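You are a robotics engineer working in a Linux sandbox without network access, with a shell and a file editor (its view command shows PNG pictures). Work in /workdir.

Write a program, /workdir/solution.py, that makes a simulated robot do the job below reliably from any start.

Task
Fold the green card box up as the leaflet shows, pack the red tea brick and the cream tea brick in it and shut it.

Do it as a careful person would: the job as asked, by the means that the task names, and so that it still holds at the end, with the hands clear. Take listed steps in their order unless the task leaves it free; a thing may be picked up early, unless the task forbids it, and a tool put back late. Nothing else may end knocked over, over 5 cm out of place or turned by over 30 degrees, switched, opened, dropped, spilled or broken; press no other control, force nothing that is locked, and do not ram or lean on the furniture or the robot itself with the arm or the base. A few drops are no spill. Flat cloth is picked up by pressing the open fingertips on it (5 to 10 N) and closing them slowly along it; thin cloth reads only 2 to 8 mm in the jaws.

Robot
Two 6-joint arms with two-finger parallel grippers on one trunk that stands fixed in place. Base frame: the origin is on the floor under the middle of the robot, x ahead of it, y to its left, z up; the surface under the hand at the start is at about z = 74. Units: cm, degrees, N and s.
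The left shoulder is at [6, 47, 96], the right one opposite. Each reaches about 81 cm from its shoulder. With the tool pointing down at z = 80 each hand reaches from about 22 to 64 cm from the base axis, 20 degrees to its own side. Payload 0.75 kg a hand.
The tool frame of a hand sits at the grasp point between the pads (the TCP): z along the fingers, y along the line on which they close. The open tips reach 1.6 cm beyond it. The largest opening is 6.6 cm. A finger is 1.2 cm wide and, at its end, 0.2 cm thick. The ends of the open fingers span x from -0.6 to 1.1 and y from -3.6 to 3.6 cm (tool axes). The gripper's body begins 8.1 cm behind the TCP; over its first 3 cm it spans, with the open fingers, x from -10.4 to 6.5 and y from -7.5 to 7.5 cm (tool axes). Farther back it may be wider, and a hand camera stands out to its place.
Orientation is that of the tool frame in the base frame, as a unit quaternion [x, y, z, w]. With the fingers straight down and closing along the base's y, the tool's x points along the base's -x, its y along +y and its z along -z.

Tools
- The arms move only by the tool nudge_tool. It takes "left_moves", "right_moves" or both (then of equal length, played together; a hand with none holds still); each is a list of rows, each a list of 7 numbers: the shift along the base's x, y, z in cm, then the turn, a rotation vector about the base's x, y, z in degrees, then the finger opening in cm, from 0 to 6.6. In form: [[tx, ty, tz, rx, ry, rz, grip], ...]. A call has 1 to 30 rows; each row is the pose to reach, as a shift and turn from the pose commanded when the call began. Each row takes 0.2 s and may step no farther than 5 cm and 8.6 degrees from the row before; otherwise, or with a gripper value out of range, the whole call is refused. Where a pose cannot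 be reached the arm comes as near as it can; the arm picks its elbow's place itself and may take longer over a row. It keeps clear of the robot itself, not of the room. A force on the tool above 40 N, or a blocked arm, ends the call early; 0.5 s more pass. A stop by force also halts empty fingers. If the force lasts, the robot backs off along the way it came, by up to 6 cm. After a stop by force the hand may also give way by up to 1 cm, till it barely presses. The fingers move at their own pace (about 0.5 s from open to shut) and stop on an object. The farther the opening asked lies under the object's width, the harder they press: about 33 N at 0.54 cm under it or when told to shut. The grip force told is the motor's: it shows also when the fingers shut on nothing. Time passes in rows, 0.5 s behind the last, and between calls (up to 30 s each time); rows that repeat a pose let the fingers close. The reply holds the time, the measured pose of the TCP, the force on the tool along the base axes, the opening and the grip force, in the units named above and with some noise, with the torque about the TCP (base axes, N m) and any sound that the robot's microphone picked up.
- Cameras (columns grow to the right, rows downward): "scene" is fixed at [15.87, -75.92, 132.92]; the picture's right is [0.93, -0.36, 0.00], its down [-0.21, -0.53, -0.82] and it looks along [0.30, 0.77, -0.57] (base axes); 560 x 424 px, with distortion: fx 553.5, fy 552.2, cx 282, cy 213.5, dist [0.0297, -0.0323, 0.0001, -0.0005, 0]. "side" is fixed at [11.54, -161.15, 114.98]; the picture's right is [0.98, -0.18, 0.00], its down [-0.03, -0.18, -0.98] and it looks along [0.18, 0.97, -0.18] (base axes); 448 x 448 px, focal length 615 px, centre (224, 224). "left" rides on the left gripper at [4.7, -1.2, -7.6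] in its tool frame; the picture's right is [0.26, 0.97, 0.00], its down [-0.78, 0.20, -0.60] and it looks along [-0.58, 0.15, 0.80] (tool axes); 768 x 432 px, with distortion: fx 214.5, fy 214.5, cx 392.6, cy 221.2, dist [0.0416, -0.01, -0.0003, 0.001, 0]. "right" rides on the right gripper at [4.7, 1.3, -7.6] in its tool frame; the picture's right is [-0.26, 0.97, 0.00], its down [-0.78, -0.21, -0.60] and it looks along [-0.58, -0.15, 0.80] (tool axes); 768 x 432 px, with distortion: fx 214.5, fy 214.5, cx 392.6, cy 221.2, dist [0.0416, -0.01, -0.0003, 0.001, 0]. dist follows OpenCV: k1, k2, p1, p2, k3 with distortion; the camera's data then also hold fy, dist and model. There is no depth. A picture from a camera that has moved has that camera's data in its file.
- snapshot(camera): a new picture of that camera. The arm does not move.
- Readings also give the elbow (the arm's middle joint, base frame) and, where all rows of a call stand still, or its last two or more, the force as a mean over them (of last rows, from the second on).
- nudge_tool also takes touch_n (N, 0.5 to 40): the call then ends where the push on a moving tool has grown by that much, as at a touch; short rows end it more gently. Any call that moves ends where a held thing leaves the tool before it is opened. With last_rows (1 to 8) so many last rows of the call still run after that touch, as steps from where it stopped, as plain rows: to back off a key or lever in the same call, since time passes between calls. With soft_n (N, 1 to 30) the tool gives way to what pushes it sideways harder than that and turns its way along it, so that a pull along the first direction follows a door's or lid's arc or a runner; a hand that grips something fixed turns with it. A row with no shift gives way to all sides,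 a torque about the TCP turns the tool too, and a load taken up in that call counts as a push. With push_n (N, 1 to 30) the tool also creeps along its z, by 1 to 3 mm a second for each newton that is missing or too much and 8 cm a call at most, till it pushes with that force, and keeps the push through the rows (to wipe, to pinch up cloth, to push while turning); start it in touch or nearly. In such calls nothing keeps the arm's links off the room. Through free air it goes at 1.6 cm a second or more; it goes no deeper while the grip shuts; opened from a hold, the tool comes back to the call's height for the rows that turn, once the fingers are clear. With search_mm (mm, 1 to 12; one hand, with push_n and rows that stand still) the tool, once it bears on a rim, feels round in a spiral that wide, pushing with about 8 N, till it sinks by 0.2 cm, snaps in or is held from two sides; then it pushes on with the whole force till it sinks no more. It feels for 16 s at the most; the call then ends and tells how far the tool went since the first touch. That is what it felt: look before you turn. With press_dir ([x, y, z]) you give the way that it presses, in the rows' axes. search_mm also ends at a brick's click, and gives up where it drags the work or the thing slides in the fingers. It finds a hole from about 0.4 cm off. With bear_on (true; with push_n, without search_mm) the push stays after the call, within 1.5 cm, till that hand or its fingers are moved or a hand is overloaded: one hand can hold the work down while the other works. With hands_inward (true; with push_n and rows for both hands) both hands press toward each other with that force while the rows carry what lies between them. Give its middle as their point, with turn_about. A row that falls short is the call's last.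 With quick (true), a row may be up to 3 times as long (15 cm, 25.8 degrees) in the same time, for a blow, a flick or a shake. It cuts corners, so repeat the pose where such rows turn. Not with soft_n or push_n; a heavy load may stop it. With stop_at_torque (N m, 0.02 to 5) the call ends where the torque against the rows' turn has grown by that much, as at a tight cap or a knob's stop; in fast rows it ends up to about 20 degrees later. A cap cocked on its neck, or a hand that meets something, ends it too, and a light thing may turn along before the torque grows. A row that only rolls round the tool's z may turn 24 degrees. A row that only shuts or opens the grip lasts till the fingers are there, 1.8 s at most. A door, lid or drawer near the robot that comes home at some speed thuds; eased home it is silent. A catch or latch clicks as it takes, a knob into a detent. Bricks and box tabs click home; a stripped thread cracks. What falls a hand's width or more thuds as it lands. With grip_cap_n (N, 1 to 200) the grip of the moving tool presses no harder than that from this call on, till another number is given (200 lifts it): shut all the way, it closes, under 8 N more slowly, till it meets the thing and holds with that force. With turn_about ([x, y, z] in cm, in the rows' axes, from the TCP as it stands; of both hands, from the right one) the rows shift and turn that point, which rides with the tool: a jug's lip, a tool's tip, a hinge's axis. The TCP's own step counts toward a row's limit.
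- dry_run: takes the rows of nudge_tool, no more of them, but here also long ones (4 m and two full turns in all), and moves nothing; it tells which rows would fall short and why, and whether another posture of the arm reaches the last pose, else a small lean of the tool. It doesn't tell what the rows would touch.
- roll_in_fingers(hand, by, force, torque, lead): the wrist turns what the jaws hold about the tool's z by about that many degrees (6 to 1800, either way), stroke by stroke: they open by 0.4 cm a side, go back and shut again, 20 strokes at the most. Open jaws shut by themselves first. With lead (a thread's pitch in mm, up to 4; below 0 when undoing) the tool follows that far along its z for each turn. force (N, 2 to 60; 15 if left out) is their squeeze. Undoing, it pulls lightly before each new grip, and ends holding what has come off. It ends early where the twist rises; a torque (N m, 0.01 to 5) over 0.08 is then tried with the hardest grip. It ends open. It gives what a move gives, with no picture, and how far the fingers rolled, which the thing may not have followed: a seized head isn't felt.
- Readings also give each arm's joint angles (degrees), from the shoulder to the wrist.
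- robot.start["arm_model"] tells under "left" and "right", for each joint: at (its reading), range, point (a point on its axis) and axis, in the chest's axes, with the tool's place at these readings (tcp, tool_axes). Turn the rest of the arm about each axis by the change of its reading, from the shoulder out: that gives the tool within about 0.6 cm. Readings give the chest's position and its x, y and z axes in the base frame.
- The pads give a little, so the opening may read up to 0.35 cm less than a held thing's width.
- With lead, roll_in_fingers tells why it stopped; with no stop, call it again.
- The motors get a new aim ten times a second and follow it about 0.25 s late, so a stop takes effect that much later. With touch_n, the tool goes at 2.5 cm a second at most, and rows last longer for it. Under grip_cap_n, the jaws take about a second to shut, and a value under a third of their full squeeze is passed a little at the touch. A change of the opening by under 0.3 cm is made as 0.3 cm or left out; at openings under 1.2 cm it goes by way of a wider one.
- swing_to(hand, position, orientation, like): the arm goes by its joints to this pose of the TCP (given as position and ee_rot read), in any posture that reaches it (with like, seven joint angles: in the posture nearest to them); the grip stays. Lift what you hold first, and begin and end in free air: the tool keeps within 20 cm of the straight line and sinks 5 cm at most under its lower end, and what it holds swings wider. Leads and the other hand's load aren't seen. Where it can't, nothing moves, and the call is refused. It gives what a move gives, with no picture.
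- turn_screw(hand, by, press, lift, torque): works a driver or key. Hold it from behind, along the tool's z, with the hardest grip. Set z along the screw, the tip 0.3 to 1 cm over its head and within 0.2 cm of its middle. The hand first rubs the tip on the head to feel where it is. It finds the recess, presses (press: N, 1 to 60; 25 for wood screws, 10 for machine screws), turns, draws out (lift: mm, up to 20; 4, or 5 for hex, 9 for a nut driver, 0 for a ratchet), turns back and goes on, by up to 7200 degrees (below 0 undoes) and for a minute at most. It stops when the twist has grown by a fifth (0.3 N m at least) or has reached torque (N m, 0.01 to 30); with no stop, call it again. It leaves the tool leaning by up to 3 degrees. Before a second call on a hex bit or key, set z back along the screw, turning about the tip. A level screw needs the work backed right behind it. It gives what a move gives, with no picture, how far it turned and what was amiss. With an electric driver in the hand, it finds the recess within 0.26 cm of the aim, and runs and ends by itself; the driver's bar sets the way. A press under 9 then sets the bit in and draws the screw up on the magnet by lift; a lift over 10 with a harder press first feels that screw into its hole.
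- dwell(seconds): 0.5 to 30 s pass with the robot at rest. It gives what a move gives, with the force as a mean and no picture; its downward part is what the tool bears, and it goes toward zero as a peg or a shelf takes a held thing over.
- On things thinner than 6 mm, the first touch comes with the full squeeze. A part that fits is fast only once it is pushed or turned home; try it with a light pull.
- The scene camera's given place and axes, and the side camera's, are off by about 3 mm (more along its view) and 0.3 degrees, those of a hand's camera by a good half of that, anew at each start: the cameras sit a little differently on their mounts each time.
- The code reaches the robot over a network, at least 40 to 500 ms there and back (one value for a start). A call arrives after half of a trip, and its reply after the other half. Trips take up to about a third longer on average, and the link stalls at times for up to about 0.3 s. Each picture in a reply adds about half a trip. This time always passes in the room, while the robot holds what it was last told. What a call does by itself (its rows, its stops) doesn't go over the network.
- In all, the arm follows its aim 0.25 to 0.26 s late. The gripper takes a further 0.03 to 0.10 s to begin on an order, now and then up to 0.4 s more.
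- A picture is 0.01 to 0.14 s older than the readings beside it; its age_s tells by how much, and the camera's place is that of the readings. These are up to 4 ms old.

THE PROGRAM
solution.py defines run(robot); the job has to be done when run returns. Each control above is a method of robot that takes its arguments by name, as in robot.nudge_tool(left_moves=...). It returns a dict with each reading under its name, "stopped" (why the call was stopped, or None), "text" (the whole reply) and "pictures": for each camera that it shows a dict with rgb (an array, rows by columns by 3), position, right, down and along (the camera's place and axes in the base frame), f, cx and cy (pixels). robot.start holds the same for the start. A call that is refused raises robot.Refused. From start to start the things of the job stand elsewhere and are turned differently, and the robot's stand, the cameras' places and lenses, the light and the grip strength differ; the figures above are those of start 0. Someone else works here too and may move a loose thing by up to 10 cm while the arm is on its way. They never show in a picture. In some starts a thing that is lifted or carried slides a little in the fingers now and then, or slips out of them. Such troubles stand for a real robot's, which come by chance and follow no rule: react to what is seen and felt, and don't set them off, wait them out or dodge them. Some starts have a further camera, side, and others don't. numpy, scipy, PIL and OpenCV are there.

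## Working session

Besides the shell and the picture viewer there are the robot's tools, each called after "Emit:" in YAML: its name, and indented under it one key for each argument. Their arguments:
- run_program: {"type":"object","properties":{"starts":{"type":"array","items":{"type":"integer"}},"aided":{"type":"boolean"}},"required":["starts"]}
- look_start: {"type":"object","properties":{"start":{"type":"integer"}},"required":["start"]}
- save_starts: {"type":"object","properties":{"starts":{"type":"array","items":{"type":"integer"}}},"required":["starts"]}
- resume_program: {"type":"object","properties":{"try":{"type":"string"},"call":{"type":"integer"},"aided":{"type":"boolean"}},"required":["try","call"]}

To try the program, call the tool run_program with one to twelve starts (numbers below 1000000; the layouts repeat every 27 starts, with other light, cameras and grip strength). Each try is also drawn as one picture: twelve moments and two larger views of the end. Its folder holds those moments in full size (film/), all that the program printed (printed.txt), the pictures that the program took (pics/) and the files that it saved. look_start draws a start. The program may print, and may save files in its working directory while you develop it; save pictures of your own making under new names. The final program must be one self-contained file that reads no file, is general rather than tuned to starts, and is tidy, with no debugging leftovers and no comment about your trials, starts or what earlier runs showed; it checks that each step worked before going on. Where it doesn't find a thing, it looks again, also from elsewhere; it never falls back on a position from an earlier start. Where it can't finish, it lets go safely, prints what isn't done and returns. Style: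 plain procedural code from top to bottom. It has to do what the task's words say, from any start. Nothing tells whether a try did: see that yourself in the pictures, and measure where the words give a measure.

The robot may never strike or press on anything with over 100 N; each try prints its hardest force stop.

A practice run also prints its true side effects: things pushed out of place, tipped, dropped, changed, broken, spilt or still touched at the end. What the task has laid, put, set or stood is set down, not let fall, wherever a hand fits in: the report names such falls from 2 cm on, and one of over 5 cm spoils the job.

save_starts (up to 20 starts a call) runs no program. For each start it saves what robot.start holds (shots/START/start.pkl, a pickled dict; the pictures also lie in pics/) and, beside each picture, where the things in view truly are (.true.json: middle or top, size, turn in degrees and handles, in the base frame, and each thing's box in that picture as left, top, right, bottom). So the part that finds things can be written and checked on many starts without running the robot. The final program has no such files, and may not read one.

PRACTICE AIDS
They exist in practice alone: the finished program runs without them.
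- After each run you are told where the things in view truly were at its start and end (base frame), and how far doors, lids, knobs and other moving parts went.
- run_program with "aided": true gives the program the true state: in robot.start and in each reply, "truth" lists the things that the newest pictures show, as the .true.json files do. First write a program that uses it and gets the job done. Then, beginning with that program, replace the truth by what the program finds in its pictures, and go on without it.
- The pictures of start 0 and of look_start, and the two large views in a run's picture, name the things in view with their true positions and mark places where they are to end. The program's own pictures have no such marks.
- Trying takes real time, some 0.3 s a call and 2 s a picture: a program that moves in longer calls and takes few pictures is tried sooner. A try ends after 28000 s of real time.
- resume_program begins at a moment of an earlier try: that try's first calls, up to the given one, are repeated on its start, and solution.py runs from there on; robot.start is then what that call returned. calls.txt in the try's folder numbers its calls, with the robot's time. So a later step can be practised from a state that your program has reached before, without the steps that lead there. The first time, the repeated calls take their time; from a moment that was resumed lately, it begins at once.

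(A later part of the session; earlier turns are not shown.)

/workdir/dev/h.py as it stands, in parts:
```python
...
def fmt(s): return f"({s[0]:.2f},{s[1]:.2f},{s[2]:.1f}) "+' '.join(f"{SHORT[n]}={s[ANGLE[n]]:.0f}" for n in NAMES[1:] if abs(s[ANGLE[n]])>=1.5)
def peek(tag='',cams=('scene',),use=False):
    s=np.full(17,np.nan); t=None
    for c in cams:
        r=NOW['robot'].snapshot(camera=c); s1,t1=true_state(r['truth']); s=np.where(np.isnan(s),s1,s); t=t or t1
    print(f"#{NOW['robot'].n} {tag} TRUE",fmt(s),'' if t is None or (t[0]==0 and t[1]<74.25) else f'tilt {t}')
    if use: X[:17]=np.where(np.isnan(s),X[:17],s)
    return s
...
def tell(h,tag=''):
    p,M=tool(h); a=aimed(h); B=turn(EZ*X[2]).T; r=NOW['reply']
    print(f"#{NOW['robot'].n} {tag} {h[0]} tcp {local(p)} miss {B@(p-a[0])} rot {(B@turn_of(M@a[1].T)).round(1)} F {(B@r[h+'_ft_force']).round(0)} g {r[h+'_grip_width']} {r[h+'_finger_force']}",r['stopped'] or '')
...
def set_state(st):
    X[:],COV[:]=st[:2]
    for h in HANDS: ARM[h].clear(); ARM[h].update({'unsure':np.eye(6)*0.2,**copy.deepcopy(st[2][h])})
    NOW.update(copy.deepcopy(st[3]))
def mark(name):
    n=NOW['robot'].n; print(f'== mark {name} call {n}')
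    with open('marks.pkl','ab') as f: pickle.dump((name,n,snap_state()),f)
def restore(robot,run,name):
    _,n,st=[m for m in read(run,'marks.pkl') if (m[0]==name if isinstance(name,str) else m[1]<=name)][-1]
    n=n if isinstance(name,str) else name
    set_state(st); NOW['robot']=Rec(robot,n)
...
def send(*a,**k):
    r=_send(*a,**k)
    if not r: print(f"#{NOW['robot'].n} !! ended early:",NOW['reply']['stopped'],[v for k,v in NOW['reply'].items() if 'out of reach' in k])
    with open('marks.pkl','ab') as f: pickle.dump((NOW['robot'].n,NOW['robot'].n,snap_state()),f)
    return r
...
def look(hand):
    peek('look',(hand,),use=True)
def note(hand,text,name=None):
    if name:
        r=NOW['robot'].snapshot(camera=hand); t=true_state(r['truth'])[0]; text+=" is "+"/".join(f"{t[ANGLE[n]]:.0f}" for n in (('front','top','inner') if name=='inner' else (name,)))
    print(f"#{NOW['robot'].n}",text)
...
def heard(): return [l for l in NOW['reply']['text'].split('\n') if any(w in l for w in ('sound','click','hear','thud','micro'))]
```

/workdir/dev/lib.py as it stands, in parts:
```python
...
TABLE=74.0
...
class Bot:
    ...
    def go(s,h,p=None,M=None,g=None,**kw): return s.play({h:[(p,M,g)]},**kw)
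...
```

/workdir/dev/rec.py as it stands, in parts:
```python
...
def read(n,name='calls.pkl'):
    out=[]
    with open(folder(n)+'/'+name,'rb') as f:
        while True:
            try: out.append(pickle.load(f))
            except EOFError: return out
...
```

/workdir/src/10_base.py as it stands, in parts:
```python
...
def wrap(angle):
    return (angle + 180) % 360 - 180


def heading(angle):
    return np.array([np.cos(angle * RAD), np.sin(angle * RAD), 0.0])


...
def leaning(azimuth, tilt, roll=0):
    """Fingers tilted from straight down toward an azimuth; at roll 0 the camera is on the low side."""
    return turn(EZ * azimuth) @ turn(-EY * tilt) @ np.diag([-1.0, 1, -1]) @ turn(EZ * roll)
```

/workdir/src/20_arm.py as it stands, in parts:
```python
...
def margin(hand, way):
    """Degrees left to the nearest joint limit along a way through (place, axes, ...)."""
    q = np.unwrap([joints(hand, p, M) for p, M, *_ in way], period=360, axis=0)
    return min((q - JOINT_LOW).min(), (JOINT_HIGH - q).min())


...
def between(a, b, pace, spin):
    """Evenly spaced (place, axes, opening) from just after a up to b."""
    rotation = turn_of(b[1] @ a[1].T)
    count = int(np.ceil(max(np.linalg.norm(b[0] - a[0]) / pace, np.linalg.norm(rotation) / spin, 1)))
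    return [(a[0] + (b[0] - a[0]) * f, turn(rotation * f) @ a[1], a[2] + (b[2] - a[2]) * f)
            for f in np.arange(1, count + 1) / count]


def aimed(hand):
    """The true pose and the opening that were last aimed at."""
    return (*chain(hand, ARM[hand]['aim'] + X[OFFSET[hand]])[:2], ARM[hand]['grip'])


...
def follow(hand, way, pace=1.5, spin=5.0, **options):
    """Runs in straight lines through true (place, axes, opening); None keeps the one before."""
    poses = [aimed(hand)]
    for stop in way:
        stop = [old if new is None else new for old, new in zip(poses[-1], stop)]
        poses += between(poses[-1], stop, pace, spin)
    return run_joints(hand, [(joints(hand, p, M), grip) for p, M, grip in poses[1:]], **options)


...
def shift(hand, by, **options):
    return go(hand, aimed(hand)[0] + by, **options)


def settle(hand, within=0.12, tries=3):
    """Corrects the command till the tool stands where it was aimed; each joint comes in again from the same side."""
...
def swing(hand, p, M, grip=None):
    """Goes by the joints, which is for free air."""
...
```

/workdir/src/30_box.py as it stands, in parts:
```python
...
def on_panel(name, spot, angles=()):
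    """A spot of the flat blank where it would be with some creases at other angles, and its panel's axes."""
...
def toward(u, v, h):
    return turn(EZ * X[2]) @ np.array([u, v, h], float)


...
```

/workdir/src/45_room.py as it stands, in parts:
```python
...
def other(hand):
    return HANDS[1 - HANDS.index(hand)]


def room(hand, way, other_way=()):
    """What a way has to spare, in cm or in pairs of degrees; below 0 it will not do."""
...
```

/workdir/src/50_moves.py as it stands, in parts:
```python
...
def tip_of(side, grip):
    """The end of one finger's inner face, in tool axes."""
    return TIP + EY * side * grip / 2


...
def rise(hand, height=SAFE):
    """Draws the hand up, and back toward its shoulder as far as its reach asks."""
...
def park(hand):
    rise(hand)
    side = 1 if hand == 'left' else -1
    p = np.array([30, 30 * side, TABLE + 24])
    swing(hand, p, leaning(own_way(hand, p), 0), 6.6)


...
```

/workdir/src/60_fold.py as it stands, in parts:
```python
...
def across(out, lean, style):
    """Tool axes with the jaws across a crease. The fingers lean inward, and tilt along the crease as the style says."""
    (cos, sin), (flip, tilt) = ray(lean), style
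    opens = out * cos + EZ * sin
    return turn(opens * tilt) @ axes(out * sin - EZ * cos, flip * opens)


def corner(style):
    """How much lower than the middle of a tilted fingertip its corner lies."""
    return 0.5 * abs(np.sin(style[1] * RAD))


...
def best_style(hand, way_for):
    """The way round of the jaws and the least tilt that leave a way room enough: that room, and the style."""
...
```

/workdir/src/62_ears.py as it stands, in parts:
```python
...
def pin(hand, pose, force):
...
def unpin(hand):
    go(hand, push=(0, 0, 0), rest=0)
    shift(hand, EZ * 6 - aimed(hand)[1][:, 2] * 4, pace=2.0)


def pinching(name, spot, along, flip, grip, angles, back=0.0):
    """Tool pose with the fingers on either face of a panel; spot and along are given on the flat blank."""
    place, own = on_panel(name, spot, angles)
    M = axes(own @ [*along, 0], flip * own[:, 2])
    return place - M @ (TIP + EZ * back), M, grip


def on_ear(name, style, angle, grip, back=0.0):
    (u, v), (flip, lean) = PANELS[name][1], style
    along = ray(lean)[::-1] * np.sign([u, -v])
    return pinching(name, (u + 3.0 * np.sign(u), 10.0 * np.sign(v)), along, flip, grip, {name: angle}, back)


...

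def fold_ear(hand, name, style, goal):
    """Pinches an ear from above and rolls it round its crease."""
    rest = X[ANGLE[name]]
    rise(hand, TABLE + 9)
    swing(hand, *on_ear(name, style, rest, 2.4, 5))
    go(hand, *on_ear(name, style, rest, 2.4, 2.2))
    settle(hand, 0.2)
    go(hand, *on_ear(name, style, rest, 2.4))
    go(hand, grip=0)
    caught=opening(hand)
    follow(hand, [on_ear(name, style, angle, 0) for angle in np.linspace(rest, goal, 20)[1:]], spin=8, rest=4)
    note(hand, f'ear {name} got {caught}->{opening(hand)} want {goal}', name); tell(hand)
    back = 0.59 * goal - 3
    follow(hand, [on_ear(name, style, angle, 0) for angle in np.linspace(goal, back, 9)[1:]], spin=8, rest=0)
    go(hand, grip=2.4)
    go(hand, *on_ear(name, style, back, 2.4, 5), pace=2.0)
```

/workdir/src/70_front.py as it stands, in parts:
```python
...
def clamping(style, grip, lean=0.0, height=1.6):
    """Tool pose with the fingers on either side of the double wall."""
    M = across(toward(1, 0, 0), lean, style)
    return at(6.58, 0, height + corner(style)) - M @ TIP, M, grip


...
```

```bash
cd /workdir
cat > src/80_lid.py <<'E'
# ---------------------------------------------------------------- the back wall and the lid

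LID = 12.79


def holding_flap(flip, back, lean, grip, away=0.0):
    """Tool pose with the fingers on either face of the flap, which flexes to suit them."""
    return pinching('flap', (-25.3, 0), (1, 0), flip, grip, dict(back=back, lid=0, flap=90 + lean - back), away)


def behind_lid(back, lid, tilt, v=0.0, away=0.0):
    """Tool pose with the shut fingers against the lid's outer face, near its end."""
    end, own = on_panel('lid', (-23.8, v), dict(back=back, lid=lid))
    M = leaning(X[2], tilt)
    cos, sin = ray(max(back + lid, 102 - tilt))
    out = toward(-sin, 0, -cos)
    return end + toward(cos, 0, -sin) * 2.3 + out * (CARD / 2 + 0.5 * abs(out @ M[:, 0]) + away) - M @ TIP, M, 0.0


def hold_front(hand, style):
    rise(hand, TABLE + 10)
    swing(hand, *clamping(style, 3.2, 0, 7.5))
    settle(hand, 0.3)
    go(hand, *clamping(style, 3.2, 0, 1.2))
    go(hand, grip=0)
    ARM[hand]['spot'] = TIP
    go(hand, *clamping(style, 0, 5, 1.2), push=-EZ * 7)


def let_go_front(hand, style):
    go(hand, *clamping(style, 3.2, 0, 1.2), push=(0, 0, 0))
    go(hand, *clamping(style, 3.2, 0, 7.5))


def raise_back(hand, flip):
    """Lifts the lid by its flap, then pushes it upright from behind."""
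    lean = X[ANGLE['flap']] - 90
    rise(hand, TABLE + 9)
    swing(hand, *holding_flap(flip, 0, lean, 3, 5))
    settle(hand, 0.3)
    go(hand, *holding_flap(flip, 0, lean, 3))
    go(hand, grip=0)
    follow(hand, [holding_flap(flip, back, lean + back / 4, 0) for back in range(5, 46, 5)])
    tell(hand,'45'); peek('',(hand,'scene'))
    follow(hand, [holding_flap(flip, back, lean + back / 4, 0) for back in (35, 25)])
    go(hand, grip=3.5)
    go(hand, *holding_flap(flip, 25, lean + 6, 3.5, 5))
    look(hand)
    start = X[ANGLE['back']] - 4
    p, M, grip = behind_lid(start, 0, 20, 0, 2.5)
    swing(hand, p + EZ * 9, M, grip)
    go(hand, p)
    ARM[hand]['spot'] = TIP
    follow(hand, [behind_lid(back, 0, np.interp(back, (20, 70), (20, 35))) for back in np.linspace(start, 90, 14)] + [behind_lid(90, 14, 35)])
    tell(hand,'90'); peek('',(hand,'scene'))
    NOW['robot'].dwell(seconds=10)
    follow(hand, [behind_lid(back, 0, np.interp(back, (20, 70), (20, 35))) for back in np.linspace(90, 44, 8)])
    go(hand, *behind_lid(44, 0, 27, 0, 1.5))
    shift(hand, EZ * 8)


def shut(hand, v):
    """Pushes the lid up, over and home."""
    start = X[ANGLE['back']] - 5
    p, M, grip = behind_lid(start, 0, 27, v, 1.5)
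    rise(hand, p[2] + 9)
    swing(hand, p + EZ * 9, M, grip)
    go(hand, p)
    follow(hand, [behind_lid(back, 0, np.interp(back, (20, 70), (20, 35)), v) for back in np.linspace(start, 90, 8)])
    for goal in (20, 40, 55, 70, 80, 90):
        follow(hand, [behind_lid(90, lid, 35, v) for lid in (goal - 5, goal)], pace=1.0)
        tell(hand,f'{goal}'); print(heard(),end=''); peek('',(hand,'side'))
    go(hand, push=-EZ * 12, rest=4)
    tell(hand,f'press'); print(heard(),end=''); peek('',(hand,'side'))
    go(hand, push=(0, 0, 0))
    shift(hand, EZ * 2, pace=0.4); peek('',(hand,'side'))
    shift(hand, EZ * 10)
E
cat > dev/t11.py <<'E'
import sys; sys.path.insert(0,'/workdir/dev')
from h import *
set_state([m for m in read(57,'marks.pkl') if m[0]=='flap'][-1][2])
print(fmt(X), list(read(57)[335][2]['pictures']))
for st in ((-1,25),(-1,32),(-1,40)): print(st,room('right',[clamping(st,0,5,1.2),clamping(st,0,0,7.5)]))
R=[clamping((-1,32),0,5,1.2)]
for flip in (1,-1): print(flip,[round(room('left',[holding_flap(flip,b,11+b/4,0)],R),1) for b in range(0,46,9)])
for t in (10,20,30,40): print(t,[round(room('left',[behind_lid(b,0,t)],R),1) for b in range(15,91,15)])
for tilt in (25,32,40):
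  for v in (0,-3):
    M=across(toward(1,0,0),0,(-1,tilt)); F=[(at(9,v,0.3)-M@TIP,M,0)]
    for t in (25,35,45): print(tilt,v,t,round(room('right',F),1),[round(room('left',[behind_lid(90,b,t,v)],F),1) for b in range(0,91,15)])
E
python dev/t11.py
```

```text
(46.44,7.06,-59.9) front=89 top=78 inner=101 flap=101 s+=88 fe+=90 be+=77 w+=89 s-=88 fe-=90 be-=78 w-=88 ['scene']
(-1, 25) 1.3560270661130787
(-1, 32) 3.552784746339306
(-1, 40) 3.4377931060990052
1 [np.float64(6.2), np.float64(8.5), np.float64(8.1), np.float64(7.3), np.float64(6.6), np.float64(6.0)]
-1 [np.float64(6.2), np.float64(8.6), np.float64(8.2), np.float64(7.4), np.float64(6.6), np.float64(6.1)]
10 [np.float64(6.5), np.float64(9.8), np.float64(9.8), np.float64(7.9), np.float64(5.4), np.float64(3.8)]
20 [np.float64(1.6), np.float64(5.4), np.float64(9.1), np.float64(10.0), np.float64(7.6), np.float64(5.7)]
30 [np.float64(2.5), np.float64(2.7), np.float64(4.6), np.float64(6.8), np.float64(8.8), np.float64(7.7)]
40 [np.float64(3.6), np.float64(6.0), np.float64(4.4), np.float64(4.0), np.float64(4.3), np.float64(4.7)]
25 0 25 2.7 [np.float64(7.3), np.float64(5.3), np.float64(3.7), np.float64(2.6), np.float64(0.2), np.float64(-2.5), np.float64(-2.5)]
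25 0 35 2.7 [np.float64(7.2), np.float64(7.2), np.float64(5.0), np.float64(3.2), np.float64(0.4), np.float64(-2.1), np.float64(-2.5)]
25 0 45 2.7 [np.float64(3.4), np.float64(3.2), np.float64(2.8), np.float64(2.4), np.float64(0.9), np.float64(-1.0), np.float64(-1.5)]
25 -3 25 4.0 [np.float64(7.3), np.float64(5.3), np.float64(3.7), np.float64(2.6), np.float64(0.2), np.float64(-2.5), np.float64(-2.5)]
25 -3 35 4.0 [np.float64(6.0), np.float64(6.6), np.float64(5.0), np.float64(3.2), np.float64(0.4), np.float64(-2.1), np.float64(-2.5)]
25 -3 45 4.0 [np.float64(1.6), np.float64(1.5), np.float64(1.2), np.float64(0.8), np.float64(0.4), np.float64(-0.1), np.float64(-0.5)]
32 0 25 3.4 [np.float64(9.4), np.float64(7.9), np.float64(5.8), np.float64(3.3), np.float64(0.5), np.float64(-2.2), np.float64(-2.5)]
32 0 35 3.4 [np.float64(7.2), np.float64(7.8), np.float64(6.3), np.float64(3.5), np.float64(0.7), np.float64(-1.8), np.float64(-2.5)]
32 0 45 3.4 [np.float64(3.4), np.float64(3.2), np.float64(2.8), np.float64(2.4), np.float64(1.1), np.float64(-1.0), np.float64(-1.5)]
32 -3 25 3.4 [np.float64(9.4), np.float64(7.9), np.float64(5.8), np.float64(3.3), np.float64(0.5), np.float64(-2.2), np.float64(-2.5)]
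32 -3 35 3.4 [np.float64(6.0), np.float64(6.6), np.float64(6.3), np.float64(3.5), np.float64(0.7), np.float64(-1.8), np.float64(-2.5)]
32 -3 45 3.4 [np.float64(1.6), np.float64(1.5), np.float64(1.2), np.float64(0.8), np.float64(0.4), np.float64(-0.1), np.float64(-0.5)]
40 0 25 2.5 [np.float64(10.0), np.float64(8.0), np.float64(5.9), np.float64(3.4), np.float64(0.6), np.float64(-2.1), np.float64(-2.5)]
40 0 35 2.5 [np.float64(7.2), np.float64(7.8), np.float64(6.9), np.float64(4.3), np.float64(1.6), np.float64(-0.5), np.float64(-2.5)]
40 0 45 2.5 [np.float64(3.4), np.float64(3.2), np.float64(2.8), np.float64(2.4), np.float64(1.9), np.float64(-0.2), np.float64(-1.5)]
40 -3 25 2.2 [np.float64(10.0), np.float64(8.0), np.float64(5.9), np.float64(3.4), np.float64(0.6), np.float64(-2.1), np.float64(-2.5)]
40 -3 35 2.2 [np.float64(6.0), np.float64(6.6), np.float64(6.8), np.float64(4.3), np.float64(1.6), np.float64(-0.5), np.float64(-2.5)]
40 -3 45 2.2 [np.float64(1.6), np.float64(1.5), np.float64(1.2), np.float64(0.8), np.float64(0.4), np.float64(-0.1), np.float64(-0.5)]
```

```bash
cd /workdir && cat > src/75_bricks.py <<'E'
# ---------------------------------------------------------------- the tea bricks

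BRICK = np.array([9.0, 4.4, 1.7])
BEDS = (-3.1, 1.95)  # where the bricks' middles go along u


def on_brick(brick, style, grip, lift=0.0):
    """Tool pose with the fingers on the long sides of a brick (x, y, yaw) that is some way above the table."""
    M = across(heading(brick[2] - 90), 0, style)
    return np.array([*brick[:2], TABLE + 0.4 + corner(style) + lift]) - M @ TIP, M, grip


def bed(k):
    return np.array([*at(BEDS[k], 0, 0)[:2], X[2] + 90])


def carry_way(brick, goal, style):
    poses = np.linspace(brick, goal, 6)
    return ([on_brick(brick, style, 0)] + [on_brick(pose, style, 0, 4.9) for pose in poses] + [on_brick(goal, style, 0, CARD)])


def plan_carry(hand, brick, goal):
    best = None
    for half_turn in (0, 180):
        start = np.array([*brick[:2], goal[2] + wrap(brick[2] + half_turn - goal[2])])
        spare, style = best_style(hand, lambda style: carry_way(start, goal, style))
        spare -= abs(start[2] - goal[2]) / 1000
        best = (spare, start, style) if best is None or spare > best[0] else best
    return best


def carry(hand, brick, goal, style):
    rise(hand, TABLE + 10)
    swing(hand, *on_brick(brick, style, 6.6, 5))
    settle(hand, 0.25)
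    go(hand, *on_brick(brick, style, 6.6))
    go(hand, grip=0, grip_cap_n=14)
    tell(hand,'gripped')
    near = goal + (brick - goal) * min(19 / np.linalg.norm((brick - goal)[:2]), 1)
    follow(hand, [on_brick(brick, style, 0, 2.4)] + [on_brick(pose, style, 0, 2.4) for pose in np.linspace(brick, near, 4)[1:]]
           + [on_brick(pose, style, 0, 5.1) for pose in np.linspace(near, goal, 5)], carrying=True)
    settle(hand, 0.15)
    tell(hand,'over'); peek('',(hand,'side'))
    go(hand, *on_brick(goal, style, 0, CARD), push=-EZ * 2, pace=0.8, carrying=True)
    tell(hand,'down')
    go(hand, grip=BRICK[1] + 0.6, grip_cap_n=200, push=(0, 0, 0))
    go(hand, *on_brick(goal, style, BRICK[1] + 0.6, 7), pace=1.0)
E
python - <<'E'
p='/workdir/src/80_lid.py'; s=open(p).read()
s=s.replace("""        tell(hand,f'{goal}'); print(heard(),end=''); peek('',(hand,'side'))
    go(hand, push=-EZ * 12""","""        tell(hand,f'{goal}'); print(heard(),end=''); peek('',(hand,'side'))
        if goal == 55:
            unpin(other(hand))
            park(other(hand))
    go(hand, push=-EZ * 12""")
open(p,'w').write(s)
E
cat > solution.py <<'E'
import sys; sys.path.insert(0,'/workdir/dev')
from h import *
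def run(robot):
    restore(robot,57,505); st=(-1,32)
    hold_front('right',st); raise_back('left',1); let_go_front('right',st); park('left'); look('right'); mark('back')
    for k,b in enumerate(((40.4,-22.4,-54),(54.5,-25.3,-113))):
        spare,b,style=plan_carry('right',np.array(b),bed(k)); print(spare,b,style)
        carry('right',b,bed(k),style); look('right')
    mark('packed')
    M=across(toward(1,0,0),0,st); pin('right',(at(9,-1,0.3)-M@TIP,M,0),6)
    shut('left',-1); park('left'); peek('end',('scene','side'))
E
```

```text
(no output)
```

Emit:
resume_program:
  try: "runs/057_start20"
  call: 505
  aided: true

```text
start 20: the program ran to its end; ended at 1060 s after 101 calls; force stops 4, the hardest at 68 N; side effects: none; picture: runs/058_start20/film.png
truly, at the start (base frame, cm): green card box middle [40.9, 8.6, 74.1], turned 14.0 degrees; tea brick middle [40.4, -22.4, 74.8], turned -54.0 degrees; green card box inside top [40.9, 8.8, 74.3], turned 14.0 degrees; tea brick middle [54.5, -25.3, 74.8], turned -113.0 degrees; green card box inner wall middle [44.2, -4.7, 74.1], turned to 0.0 degrees (shut 90.0, open 0.0); green card box left side middle [31.5, 6.4, 74.1], turned to 0.0 degrees (shut 90.0, open 0.0); green card box left front ear middle [33.7, -2.5, 74.1], turned to -0.0 degrees (shut 90.0, open 0.0); green card box wall top middle [43.6, -2.4, 74.1], turned to -0.0 degrees (shut 90.0, open 0.0); green card box left back ear middle [29.4, 15.0, 74.1], turned to 0.0 degrees (shut 90.0, open 0.0); green card box front wall middle [43.1, -0.1, 74.1], turned to -0.0 degrees (shut 90.0, open 0.0); green card box back wall middle [38.8, 17.4, 74.1], turned to -0.0 degrees (shut 90.0, open 0.0); green card box left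 lid wing middle [28.3, 23.8, 74.1], turned to 0.0 degrees (shut 90.0, open 0.0); green card box right front ear middle [52.5, 2.1, 74.1], turned to -0.0 degrees (shut 90.0, open 0.0); green card box lid middle [36.8, 25.6, 74.1], turned to 0.0 degrees (shut 90.0, open 0.0); green card box right side middle [50.4, 10.9, 74.1], turned to 0.0 degrees (shut 90.0, open 0.0); green card box right back ear middle [48.3, 19.6, 74.1], turned to 0.0 degrees (shut 90.0, open 0.0)
truly, at the end (base frame, cm): green card box middle [54.3, -5.4, 74.1], turned 11.0 degrees; tea brick middle [53.9, -1.9, 75.1], turned 1.0 degrees; green card box inside top [54.2, -5.3, 74.3], turned 11.0 degrees; tea brick middle [54.7, -7.0, 75.1], turned -169.0 degrees; green card box lid flap middle [50.9, 10.9, 85.8], turned to 101.1 degrees (shut 90.0, open 0.0); green card box left lid wing middle [44.1, 6.3, 81.0], turned to 72.9 degrees (shut 90.0, open 0.0); green card box left side middle [46.7, -7.0, 76.2], turned to 88.0 degrees (shut 90.0, open 0.0); green card box lid middle [51.4, 8.9, 79.9], turned to 49.3 degrees (shut 90.0, open 0.0); green card box wall top middle [55.6, -11.9, 78.3], turned to 75.0 degrees (shut 90.0, open 0.0); green card box front wall middle [55.6, -12.2, 76.2], turned to 89.5 degrees (shut 90.0, open 0.0); green card box inner wall middle [55.5, -11.5, 76.4], turned to 103.7 degrees (shut 90.0, open 0.0); green card box right lid wing middle [58.7, 9.2, 81.0], turned to 88.8 degrees (shut 90.0, open 0.0); green card box left back ear middle [47.5, 0.5, 76.3], turned to 75.2 degrees (shut 90.0, open 0.0); green card box back wall middle [52.5, 3.4, 74.4], turned to 6.6 degrees (shut 90.0, open 0.0)
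truly, parts that move: green card box inner wall turns from 90 (shut) to 0 (open) degrees: 0 at the start, 0 to 103.7 on the way, 103.7 at the end; green card box left side turns from 90 (shut) to 0 (open) degrees: 0 at the start, 0 to 89.3 on the way, 88 at the end; green card box left front ear turns from 90 (shut) to 0 (open) degrees: -0 at the start, -0 to 91 on the way, 89.9 at the end; green card box wall top turns from 90 (shut) to 0 (open) degrees: -0 at the start, -0 to 78.9 on the way, 75 at the end; green card box left back ear turns from 90 (shut) to 0 (open) degrees: 0 at the start, 0 to 78.6 on the way, 75.2 at the end; green card box front wall turns from 90 (shut) to 0 (open) degrees: -0 at the start, -0 to 90.6 on the way, 89.5 at the end; green card box back wall turns from 90 (shut) to 0 (open) degrees: -0 at the start, -0.2 to 22.5 on the way, 6.6 at the end; green card box left lid wing turns from 90 (shut) to 0 (open) degrees: 0 at the start, 0 to 147.3 on the way, 72.9 at the end
6.86,6.76,-59.0) front=89 top=78 inner=101 back=4 lid=33 flap=101 s+=88 be+=78 w+=89 s-=89 be-=65 w-=88 
== mark packed call 566
#572 !! ended early: stopped in row 6 (left hand): the force on the tool passed its limit at 48 N (the readings are from after the stop); the commanded pose is now the measured one []
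#573 !! ended early: stopped in row 3 (left hand): the force on the tool passed its limit at 67 N (the readings are from after the stop); the commanded pose is now the measured one []
#574 20 l tcp [-5.03  0.18 16.01] miss [-0.61  1.18  0.13] rot [-0.2  0.   1.3] F [-12.  -0.   5.] g 0.0 0.0 
[]#576  TRUE (49.60,5.96,-72.8) front=90 top=78 inner=101 back=13 lid=92 flap=101 s+=88 be+=78 w+=89 s-=88 be-=67 w-=86 tilt (12, 75.6)
#577 40 l tcp [-1.6   1.62 15.94] miss [-0.53  2.62  1.86] rot [ 0.5 -1.5  2.4] F [-22.  -0.  17.] g 0.0 0.1 
[]#579  TRUE (52.14,3.98,-77.6) front=90 top=77 inner=102 back=15 lid=92 flap=101 s+=88 be+=86 w+=89 s-=88 be-=70 w-=81 tilt (12, 75.6)
#580 55 l tcp [-0.6   4.52 13.15] miss [-1.51  5.52  1.15] rot [ 0.8 -0.6  5. ] F [-23.   6.  15.] g 0.0 0.0 
[]#582  TRUE (54.64,1.82,-86.5) front=90 top=75 inner=104 back=18 lid=91 flap=101 s+=88 w+=89 s-=88 fe-=91 be-=72 w-=76 
#584 !! ended early: stopped in row 6 (right hand): the arm was blocked (hand on something outside); the commanded pose is now the measured one []
#587 70 l tcp [ 1.1   2.98 10.69] miss [-1.05  3.98  0.98] rot [ 0.5 -0.5  3.3] F [-6. -2.  2.] g 0.0 0.0 
[]#589  TRUE (53.84,-3.96,-80.5) front=90 top=75 inner=104 back=13 lid=78 flap=101 s+=88 be+=78 w+=89 s-=88 be-=75 w-=73 
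#590 80 l tcp [1.46 3.09 9.19] miss [-1.2   4.09  1.16] rot [ 0.5 -0.5  3.4] F [-6. -1.  2.] g 0.0 0.0 
[]#592  TRUE (53.86,-4.10,-80.3) front=90 top=75 inner=104 back=12 lid=79 flap=101 s+=88 be+=78 w+=89 s-=88 be-=75 w-=73 
#593 90 l tcp [1.74 3.08 7.52] miss [-1.13  4.08  1.22] rot [ 0.5 -0.6  3.3] F [-5. -2.  2.] g 0.0 0.1 
[]#595  TRUE (54.28,-5.40,-78.7) front=90 top=75 inner=104 back=11 lid=72 flap=101 s+=88 be+=78 w+=89 s-=88 be-=75 w-=73 
#596 press l tcp [0.71 2.6  5.39] miss [-2.17  3.6  -0.9 ] rot [0.1 2.1 3. ] F [1. 1. 2.] g 0.0 0.2 
[]#598  TRUE (54.28,-5.40,-78.7) front=90 top=75 inner=104 back=11 lid=66 flap=101 s+=88 be+=78 w+=89 s-=88 be-=75 w-=73 
#602  TRUE (54.28,-5.40,-78.7) front=90 top=75 inner=104 back=13 lid=71 flap=101 s+=88 be+=78 w+=89 s-=88 be-=75 w-=73 
#606 end TRUE (54.27,-5.40,-78.7) front=90 top=75 inner=104 back=7 lid=49 flap=101 w+=89 s-=88 be-=75 w-=73
```

```bash
cd /workdir && cut -c1-190 runs/058_start20/printed.txt | head -24; python dev/show.py 58 scene,side -s 0.8 -c 4 -l 577
```

```text
#514 45 l tcp [-17.47  -0.4   14.78] miss [ 0.16 -0.05 -0.3 ] rot [-0.1 -0.  -0.1] F [-5. -2. -2.] g 0.2 33.1 
#516  TRUE (46.37,7.20,-60.2) front=91 top=79 inner=102 lid=28 flap=61 s+=88 be+=78 w+=89 s-=88 fe-=90 be-=78 w-=88 tilt (1, 74.2)
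#520 look TRUE (46.36,7.20,-60.2) front=91 top=79 inner=102 back=4 lid=8 flap=82 s+=88 be+=78 w+=89 s-=88 be-=79 w-=88 
#522 !! ended early: stopped in row 7 (left hand): the force on the tool passed its limit at 68 N (the readings are from after the stop); the commanded pose is now the measured one []
#523 !! ended early: stopped in row 3 (left hand): the force on the tool passed its limit at 50 N (the readings are from after the stop); the commanded pose is now the measured one []
#523 90 l tcp [-27.01   0.19   1.95] miss [0. 0. 0.] rot [0. 0. 0.] F [-2. -1.  7.] g 0.04 2.0 stopped in row 3 (left hand): the force on the tool passed its limit at 50 N (the readings are 
#525  TRUE (46.30,7.22,-59.7) front=91 top=78 inner=102 back=4 lid=8 flap=82 s+=88 be+=78 w+=89 s-=88 be-=79 w-=88 
#534 look TRUE (46.80,6.88,-59.5) front=89 top=77 inner=101 back=4 lid=34 flap=101 s+=88 be+=78 w+=89 s-=88 be-=78 w-=88 
== mark back call 534
-1.79404593059887 [ 40.4 -22.4 -54. ] (1, 32)
#540 gripped r tcp [ 20.64 -20.37   2.06] miss [-0.12  0.13  0.1 ] rot [ 0.5  0.  -0.2] F [ 1. -2.  4.] g 4.37 12.0 
#544 over r tcp [-3.1  -1.34  6.61] miss [-0.   -0.12 -0.44] rot [-0.4 -0.3  0.1] F [ 4. -7. -0.] g 4.37 12.2 
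#546  TRUE (46.80,6.88,-59.5) front=89 top=77 inner=101 back=4 lid=34 s+=88 be+=78 w+=89 s-=88 fe-=90 be-=78 w-=88 
#547 down r tcp [-3.08 -1.25  2.14] miss [ 0.02 -0.03 -0.09] rot [ 0.2  0.2 -0.1] F [ 4. -6.  5.] g 4.37 12.3 
#550 look TRUE (46.72,6.88,-59.4) front=89 top=77 inner=101 back=4 lid=33 flap=101 s+=88 be+=78 w+=89 s-=89 be-=65 w-=88 
0.8236330658738934 [ 54.5 -25.3  67. ] (-1, 32)
#557 gripped r tcp [ 32.16 -10.1    2.31] miss [ 0.14  0.1  -0.02] rot [ 0.3 -0.1  0.2] F [-1. -4.  2.] g 4.37 12.4 
#560 over r tcp [ 2.01 -0.71  7.43] miss [ 0.06 -0.08 -0.  ] rot [ 0.  -0.1 -0. ] F [ 3. -7.  0.] g 4.37 11.5 
#562  TRUE (46.72,6.88,-59.4) front=89 top=77 inner=101 back=4 lid=33 flap=101 s+=88 be+=78 w+=89 s-=89 be-=65 w-=88 
#563 down r tcp [ 1.94 -0.69  2.67] miss [-0.01 -0.06  0.07] rot [-0.2 -0.4 -0.2] F [ 3. -6.  4.] g 4.37 12.1 
#566 look TRUE (46.86,6.76,-59.0) front=89 top=78 inner=101 back=4 lid=33 flap=101 s+=88 be+=78 w+=89 s-=89 be-=65 w-=88 
== mark packed call 566
#572 !! ended early: stopped in row 6 (left hand): the force on the tool passed its limit at 48 N (the readings are from after the stop); the commanded pose is now the measured one []
#573 !! ended early: stopped in row 3 (left hand): the force on the tool passed its limit at 67 N (the readings are from after the stop); the commanded pose is now the measured one []
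[516, 525, 546, 562, 576]
```

View /workdir/v.png

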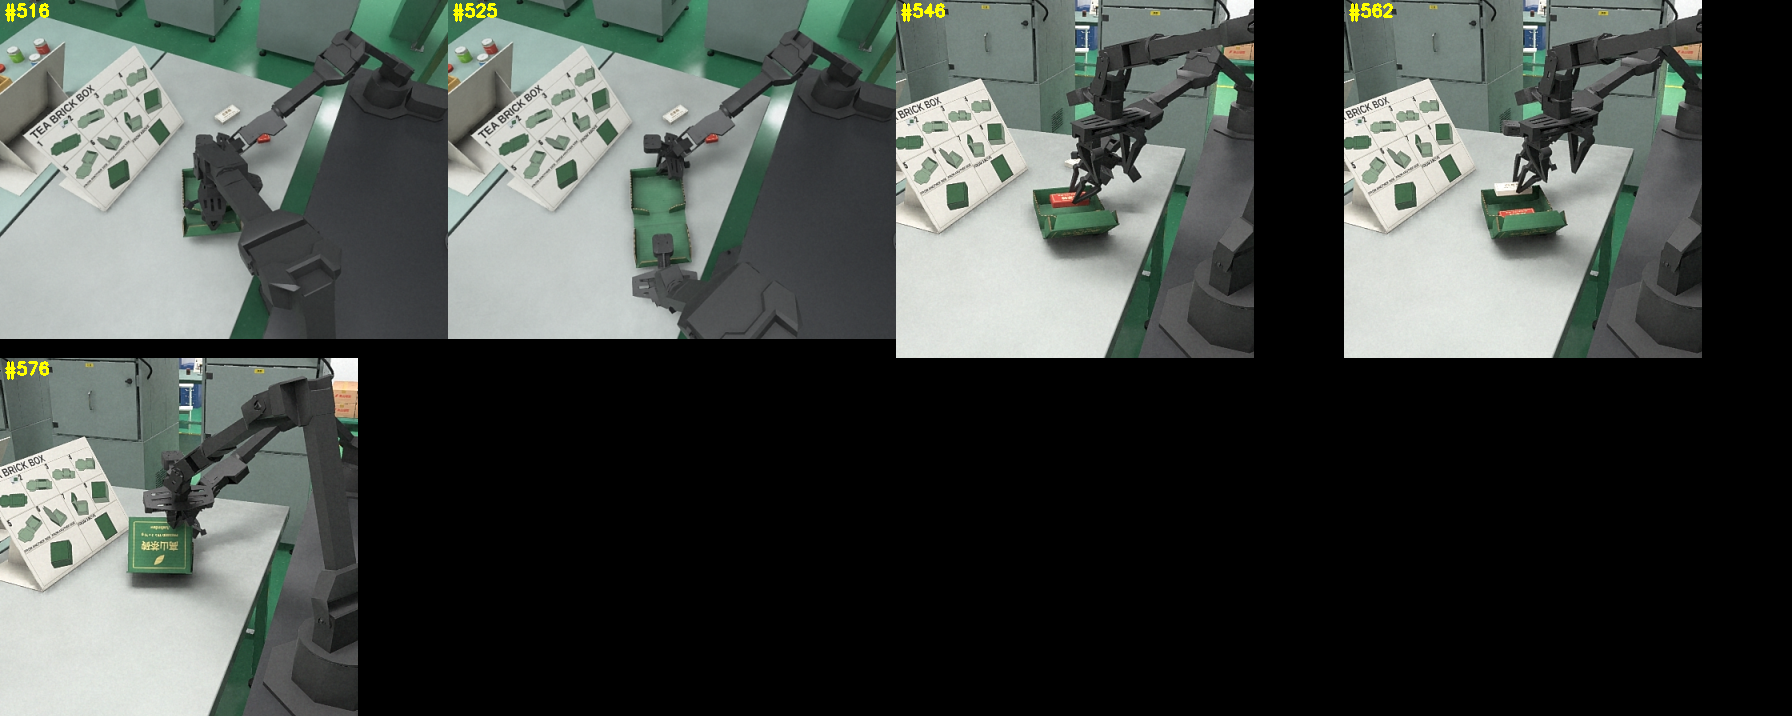

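```bash
cd /workdir && python - <<'E'
p='/workdir/src/80_lid.py'; s=open(p).read()
s=s.replace("""    follow(hand, [holding_flap(flip, back, lean + back / 4, 0) for back in range(5, 46, 5)])
    tell(hand,'45'); peek('',(hand,'scene'))
    follow(hand, [holding_flap(flip, back, lean + back / 4, 0) for back in (35, 25)])
    go(hand, grip=3.5)
    go(hand, *holding_flap(flip, 25, lean + 6, 3.5, 5))
    look(hand)
    start = X[ANGLE['back']] - 4
""","""    ARM[hand]['spot'] = TIP
    for back in (8, 20, 35, 50):
        cos, sin = ray(back)
        go(hand, *holding_flap(flip, back, lean + back / 4, 0), push=toward(-4 * cos, 0, 4 * sin + 1), rest=0)
    tell(hand,'50'); peek('',(hand,'side'))
    follow(hand, [holding_flap(flip, back, lean + back / 4, 0) for back in (38, 26)], push=(0, 0, 0))
    go(hand, grip=3.5)
    go(hand, *holding_flap(flip, 26, lean + 6, 3.5, 5))
    peek('',(hand,'side','scene'),use=True)
    start = max(X[ANGLE['back']] - 4, 18)
""")
s=s.replace("tell(hand,'90'); peek('',(hand,'scene'))","tell(hand,'90'); peek('',(hand,'side'))")
open(p,'w').write(s)
p='/workdir/src/20_arm.py'; s=open(p).read()
s=s.replace("""        poses += between(poses[-1], stop, pace, spin)
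    return run_joints""","""        lowest = min((stop[0] + stop[1] @ tip_of(side, max(stop[2], 0)))[2] for side in (1, -1))
        stop[0] = stop[0] + EZ * max(TABLE - 0.5 - lowest, 0)
        poses += between(poses[-1], stop, pace, spin)
    return run_joints""")
open(p,'w').write(s)
p='/workdir/dev/h.py'; s=open(p).read()
s=s.replace("""    with open('marks.pkl','ab') as f: pickle.dump((NOW['robot'].n""","""    if not r and NOW.get('strict',True) and 'force' in (NOW['reply']['stopped'] or ''): raise SystemExit
    with open('marks.pkl','ab') as f: pickle.dump((NOW['robot'].n""")
open(p,'w').write(s)
p='/workdir/solution.py'; s=open(p).read()
s=s.replace("look('right'); mark('back')","peek('',('scene','side'),use=True); mark('back')\n    if X[ANGLE['back']]<40: return")
open(p,'w').write(s)
E
sed -i 's/^BEDS = (-3.1, 1.95)/BEDS = (-2.9, 2.0)/; s/at(BEDS\[k\], 0, 0)/at(BEDS[k], 0.6, 0)/' src/75_bricks.py
```

```text
(no output)
```

Emit:
resume_program:
  try: "runs/057_start20"
  call: 505
  aided: true

```text
start 20: the program ran to its end; ended at 944 s after 34 calls; force stops 0; side effects: none; picture: runs/059_start20/film.png
truly, at the start (base frame, cm): green card box middle [40.9, 8.6, 74.1], turned 14.0 degrees; tea brick middle [40.4, -22.4, 74.8], turned -54.0 degrees; green card box inside top [40.9, 8.8, 74.3], turned 14.0 degrees; tea brick middle [54.5, -25.3, 74.8], turned -113.0 degrees; green card box inner wall middle [44.2, -4.7, 74.1], turned to 0.0 degrees (shut 90.0, open 0.0); green card box left side middle [31.5, 6.4, 74.1], turned to 0.0 degrees (shut 90.0, open 0.0); green card box left front ear middle [33.7, -2.5, 74.1], turned to -0.0 degrees (shut 90.0, open 0.0); green card box wall top middle [43.6, -2.4, 74.1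], turned to -0.0 degrees (shut 90.0, open 0.0); green card box left back ear middle [29.4, 15.0, 74.1], turned to 0.0 degrees (shut 90.0, open 0.0); green card box front wall middle [43.1, -0.1, 74.1], turned to -0.0 degrees (shut 90.0, open 0.0); green card box back wall middle [38.8, 17.4, 74.1], turned to -0.0 degrees (shut 90.0, open 0.0); green card box left lid wing middle [28.3, 23.8, 74.1], turned to 0.0 degrees (shut 90.0, open 0.0); green card box right front ear middle [52.5, 2.1, 74.1], turned to -0.0 degrees (shut 90.0, open 0.0); green card box lid middle [36.8, 25.6, 74.1], turned to 0.0 degrees (shut 90.0, open 0.0); green card box right side middle [50.4, 10.9, 74.1], turned to 0.0 degrees (shut 90.0, open 0.0); green card box right back ear middle [48.3, 19.6, 74.1], turned to 0.0 degrees (shut 90.0, open 0.0)
truly, at the end (base frame, cm): green card box middle [46.5, 7.2, 74.1], turned 30.0 degrees; tea brick middle [40.4, -22.4, 74.8], turned -54.0 degrees; green card box inside top [46.4, 7.4, 74.3], turned 30.0 degrees; tea brick middle [54.5, -25.3, 74.8], turned -113.0 degrees; green card box wall top middle [49.8, 1.5, 78.3], turned to 77.2 degrees (shut 90.0, open 0.0); green card box inner wall middle [49.6, 1.8, 76.4], turned to 101.5 degrees (shut 90.0, open 0.0); green card box front wall middle [49.9, 1.2, 76.2], turned to 89.4 degrees (shut 90.0, open 0.0); green card box left front ear middle [45.3, -1.1, 76.3], turned to 89.5 degrees (shut 90.0, open 0.0); green card box right front ear middle [54.2, 4.1, 76.3], turned to 89.5 degrees (shut 90.0, open 0.0); green card box left side middle [39.8, 3.4, 76.2], turned to 88.5 degrees (shut 90.0, open 0.0); green card box right side middle [53.2, 11.1, 76.2], turned to 88.5 degrees (shut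 90.0, open 0.0); green card box left back ear middle [38.3, 10.6, 76.2], turned to 78.6 degrees (shut 90.0, open 0.0); green card box right back ear middle [47.7, 16.0, 76.2], turned to 77.8 degrees (shut 90.0, open 0.0); green card box lid flap middle [35.8, 25.8, 82.2], turned to 85.1 degrees (shut 90.0, open 0.0); green card box back wall middle [42.0, 15.0, 74.3], turned to 4.4 degrees (shut 90.0, open 0.0); green card box left lid wing middle [32.2, 17.5, 79.1], turned to 87.8 degrees (shut 90.0, open 0.0)
truly, parts that move: green card box inner wall turns from 90 (shut) to 0 (open) degrees: 0 at the start, 0 to 102.6 on the way, 101.5 at the end; green card box left side turns from 90 (shut) to 0 (open) degrees: 0 at the start, 0 to 88.5 on the way, 88.5 at the end; green card box left front ear turns from 90 (shut) to 0 (open) degrees: -0 at the start, -0 to 90 on the way, 89.5 at the end; green card box wall top turns from 90 (shut) to 0 (open) degrees: -0 at the start, -0 to 79.4 on the way, 77.2 at the end; green card box left back ear turns from 90 (shut) to 0 (open) degrees: 0 at the start, 0 to 79.1 on the way, 78.6 at the end; green card box front wall turns from 90 (shut) to 0 (open) degrees: -0 at the start, -0 to 90.6 on the way, 89.4 at the end; green card box back wall turns from 90 (shut) to 0 (open) degrees: -0 at the start, -0.1 to 23.5 on the way, 4.4 at the end; green card box left lid wing turns from 90 (shut) to 0 (open) degrees: 0 at the start, 0 to 87.8 on the way, 87.8 at the end
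#517 50 l tcp [-16.43  -0.36  16.37] miss [ 0.04 -0.01  0.32] rot [-0.1 -0.7 -0. ] F [-5. -3. -4.] g 0.2 33.1 
#519  TRUE (46.27,7.48,-60.5) front=91 top=79 inner=101 lid=32 flap=54 s+=88 be+=79 w+=89 s-=88 fe-=90 be-=79 w-=88 tilt (3, 74.5)
#525  TRUE (46.26,7.40,-60.2) front=91 top=78 inner=102 back=5 lid=10 flap=81 s+=88 be+=78 w+=89 s-=88 be-=79 w-=88 
#528 90 l tcp [-5.46 -0.02 15.88] miss [ 0.06 -0.02 -0.28] rot [0.1 0.4 0.1] F [-5. -1.  1.] g 0.0 26.2 
#530  TRUE (46.49,7.20,-60.2) front=91 top=78 inner=102 lid=34 flap=93 s+=88 fe+=90 be+=78 s-=88 fe-=90 be-=79 w-=88 
#539  TRUE (46.48,7.20,-60.1) front=89 top=77 inner=102 back=4 flap=85 s+=88 fe+=90 be+=78 s-=88 fe-=90 be-=79 w-=88 
== mark back call 539
```

```bash
cd /workdir
python - <<'E'
p='/workdir/src/80_lid.py'; s=open(p).read()
i=s.index("    for back in (8, 20, 35, 50):"); j=s.index("    p, M, grip = behind_lid(start, 0, 20")
s=s[:i]+"""    for back in (10, 20, 32):
        cos, sin = ray(back)
        go(hand, *holding_flap(flip, back, lean + back / 2, 0), push=toward(-3 * cos, 0, 3 * sin + 1), rest=0)
    tell(hand,'32'); peek('',(hand,'side'))
    NOW['robot'].dwell(seconds=5)
    go(hand, *holding_flap(flip, 16, lean + 12, 0), push=(0, 0, 0))
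    go(hand, grip=3.5)
    go(hand, *holding_flap(flip, 16, lean + 12, 3.5, 5))
    peek('',(hand,'side','scene'),use=True)
    start = 11
"""+s[j:]
open(p,'w').write(s)
p='/workdir/src/62_ears.py'; s=open(p).read()
s=s.replace("def fold_ear(hand, name, style, goal):","def fold_ear(hand, name, style, goal, seconds=10):")
s=s.replace("    back = 0.59 * goal - 3\n","    NOW['robot'].dwell(seconds=seconds)\n    back = 0.62 * goal - 3\n")
open(p,'w').write(s)
E
cat > solution.py <<'E'
import sys; sys.path.insert(0,'/workdir/dev')
from h import *
def run(robot):
    restore(robot,57,505); st=(-1,32)
    hold_front('right',st)
    for name,sec in (('back ear+',10),('back ear-',30)):
        sp,style=max((min(room('left',[on_ear(name,s,a,0) for a in (78,110,150)]+[on_ear(name,s,78,0,5)],[aimed('right')]),2)-0.02*abs(s[1]),s) for s in [(f,l) for l in (0,8,-8,16,-16) for f in (1,-1)])
        print(name,sp,style)
        if sp<0: return
        fold_ear('left',name,style,146,sec); look('left')
    mark('ears')
    raise_back('left',1); let_go_front('right',st); park('left'); peek('',('scene','side'),use=True); mark('back')
    if X[ANGLE['back']]<40: return
    for k,b in enumerate(((40.4,-22.4,-54),(54.5,-25.3,-113))):
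        spare,b,style=plan_carry('right',np.array(b),bed(k)); print(spare,b,style)
        carry('right',b,bed(k),style); look('right')
    mark('packed')
    M=across(toward(1,0,0),0,st); pin('right',(at(9,-1,0.3)-M@TIP,M,0),6)
    shut('left',-1); park('left'); peek('end',('scene','side'))
E
python - <<'E'
import sys; sys.path.insert(0,'/workdir/dev')
from h import *
set_state([m for m in read(57,'marks.pkl') if m[0]=='flap'][-1][2])
for name in ('back ear+','back ear-'):
    print(max((min(room('left',[on_ear(name,s,a,0) for a in (78,110,150)]+[on_ear(name,s,78,0,5)],[clamping((-1,32),0,5,1.2)]),2)-0.02*abs(s[1]),s) for s in [(f,l) for l in (0,8,-8,16,-16) for f in (1,-1)]))
E
```

```text
(np.float64(-0.028446357598900768), (-1, 8))
(np.float64(-2.5), (1, 0))
```

```bash
cd /workdir && python - <<'E'
p='/workdir/solution.py'; s=open(p).read()
i=s.index("    for name,sec"); j=s.index("    mark('ears')")
s=s[:i]+"""    for name,sec in (('back ear+',10),('back ear-',30)):
        sg=SIGN[name[-1]]
        M=leaning(X[2]+180,0)
        if margin('left',[(at(-7,0,4),M)])<3: M=leaning(X[2]-179.9,0)
        def pose(a,off=0,up=0):
            p,own=on_panel(name,(-10.0,sg*9.6),{name:a}); return p-own[:,2]*(0.9+off)-M@TIP+EZ*up,M,0
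        print(room('left',[pose(a) for a in (78,110,150)],[aimed('right')]))
        rise('left'); swing('left',*pose(78,0.7,5)); go('left',*pose(78,0.7))
        follow('left',[pose(a) for a in (78,95,110,125,138,146)],pace=0.7); note('left','push',name); NOW['robot'].dwell(seconds=sec)
        follow('left',[pose(a) for a in (125,100,80)]+[pose(80,0.5),pose(80,0.5,5)]); look('left')
"""+s[j:]
open(p,'w').write(s)
E
python - <<'E'
import sys; sys.path.insert(0,'/workdir/dev')
from h import *
set_state([m for m in read(57,'marks.pkl') if m[0]=='flap'][-1][2])
for name in ('back ear+','back ear-'):
  for az in (0,45,-45,90,-90,130,-130,180):
    sg=SIGN[name[-1]]; M=leaning(X[2]+az,0)
    def pose(a,off=0,up=0):
        p,own=on_panel(name,(-10.0,sg*9.6),{name:a}); return p-own[:,2]*(0.9+off)-M@TIP+EZ*up,M,0
    print(name,az,round(room('left',[pose(a) for a in (78,110,150)]+[pose(78,.7,5)],[clamping((-1,32),0,5,1.2)]),1),end='; ')
E
```

```text
back ear+ 0 -2.5; back ear+ 45 -2.5; back ear+ -45 -2.5; back ear+ 90 -2.4; back ear+ -90 -2.5; back ear+ 130 -1.7; back ear+ -130 -2.5; back ear+ 180 -1.9; back ear- 0 -2.5; back ear- 45 -2.5; back ear- -45 -4.4; back ear- 90 -2.5; back ear- -90 -2.5; back ear- 130 -2.5; back ear- -130 -2.5; back ear- 180 -0.5; 
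```

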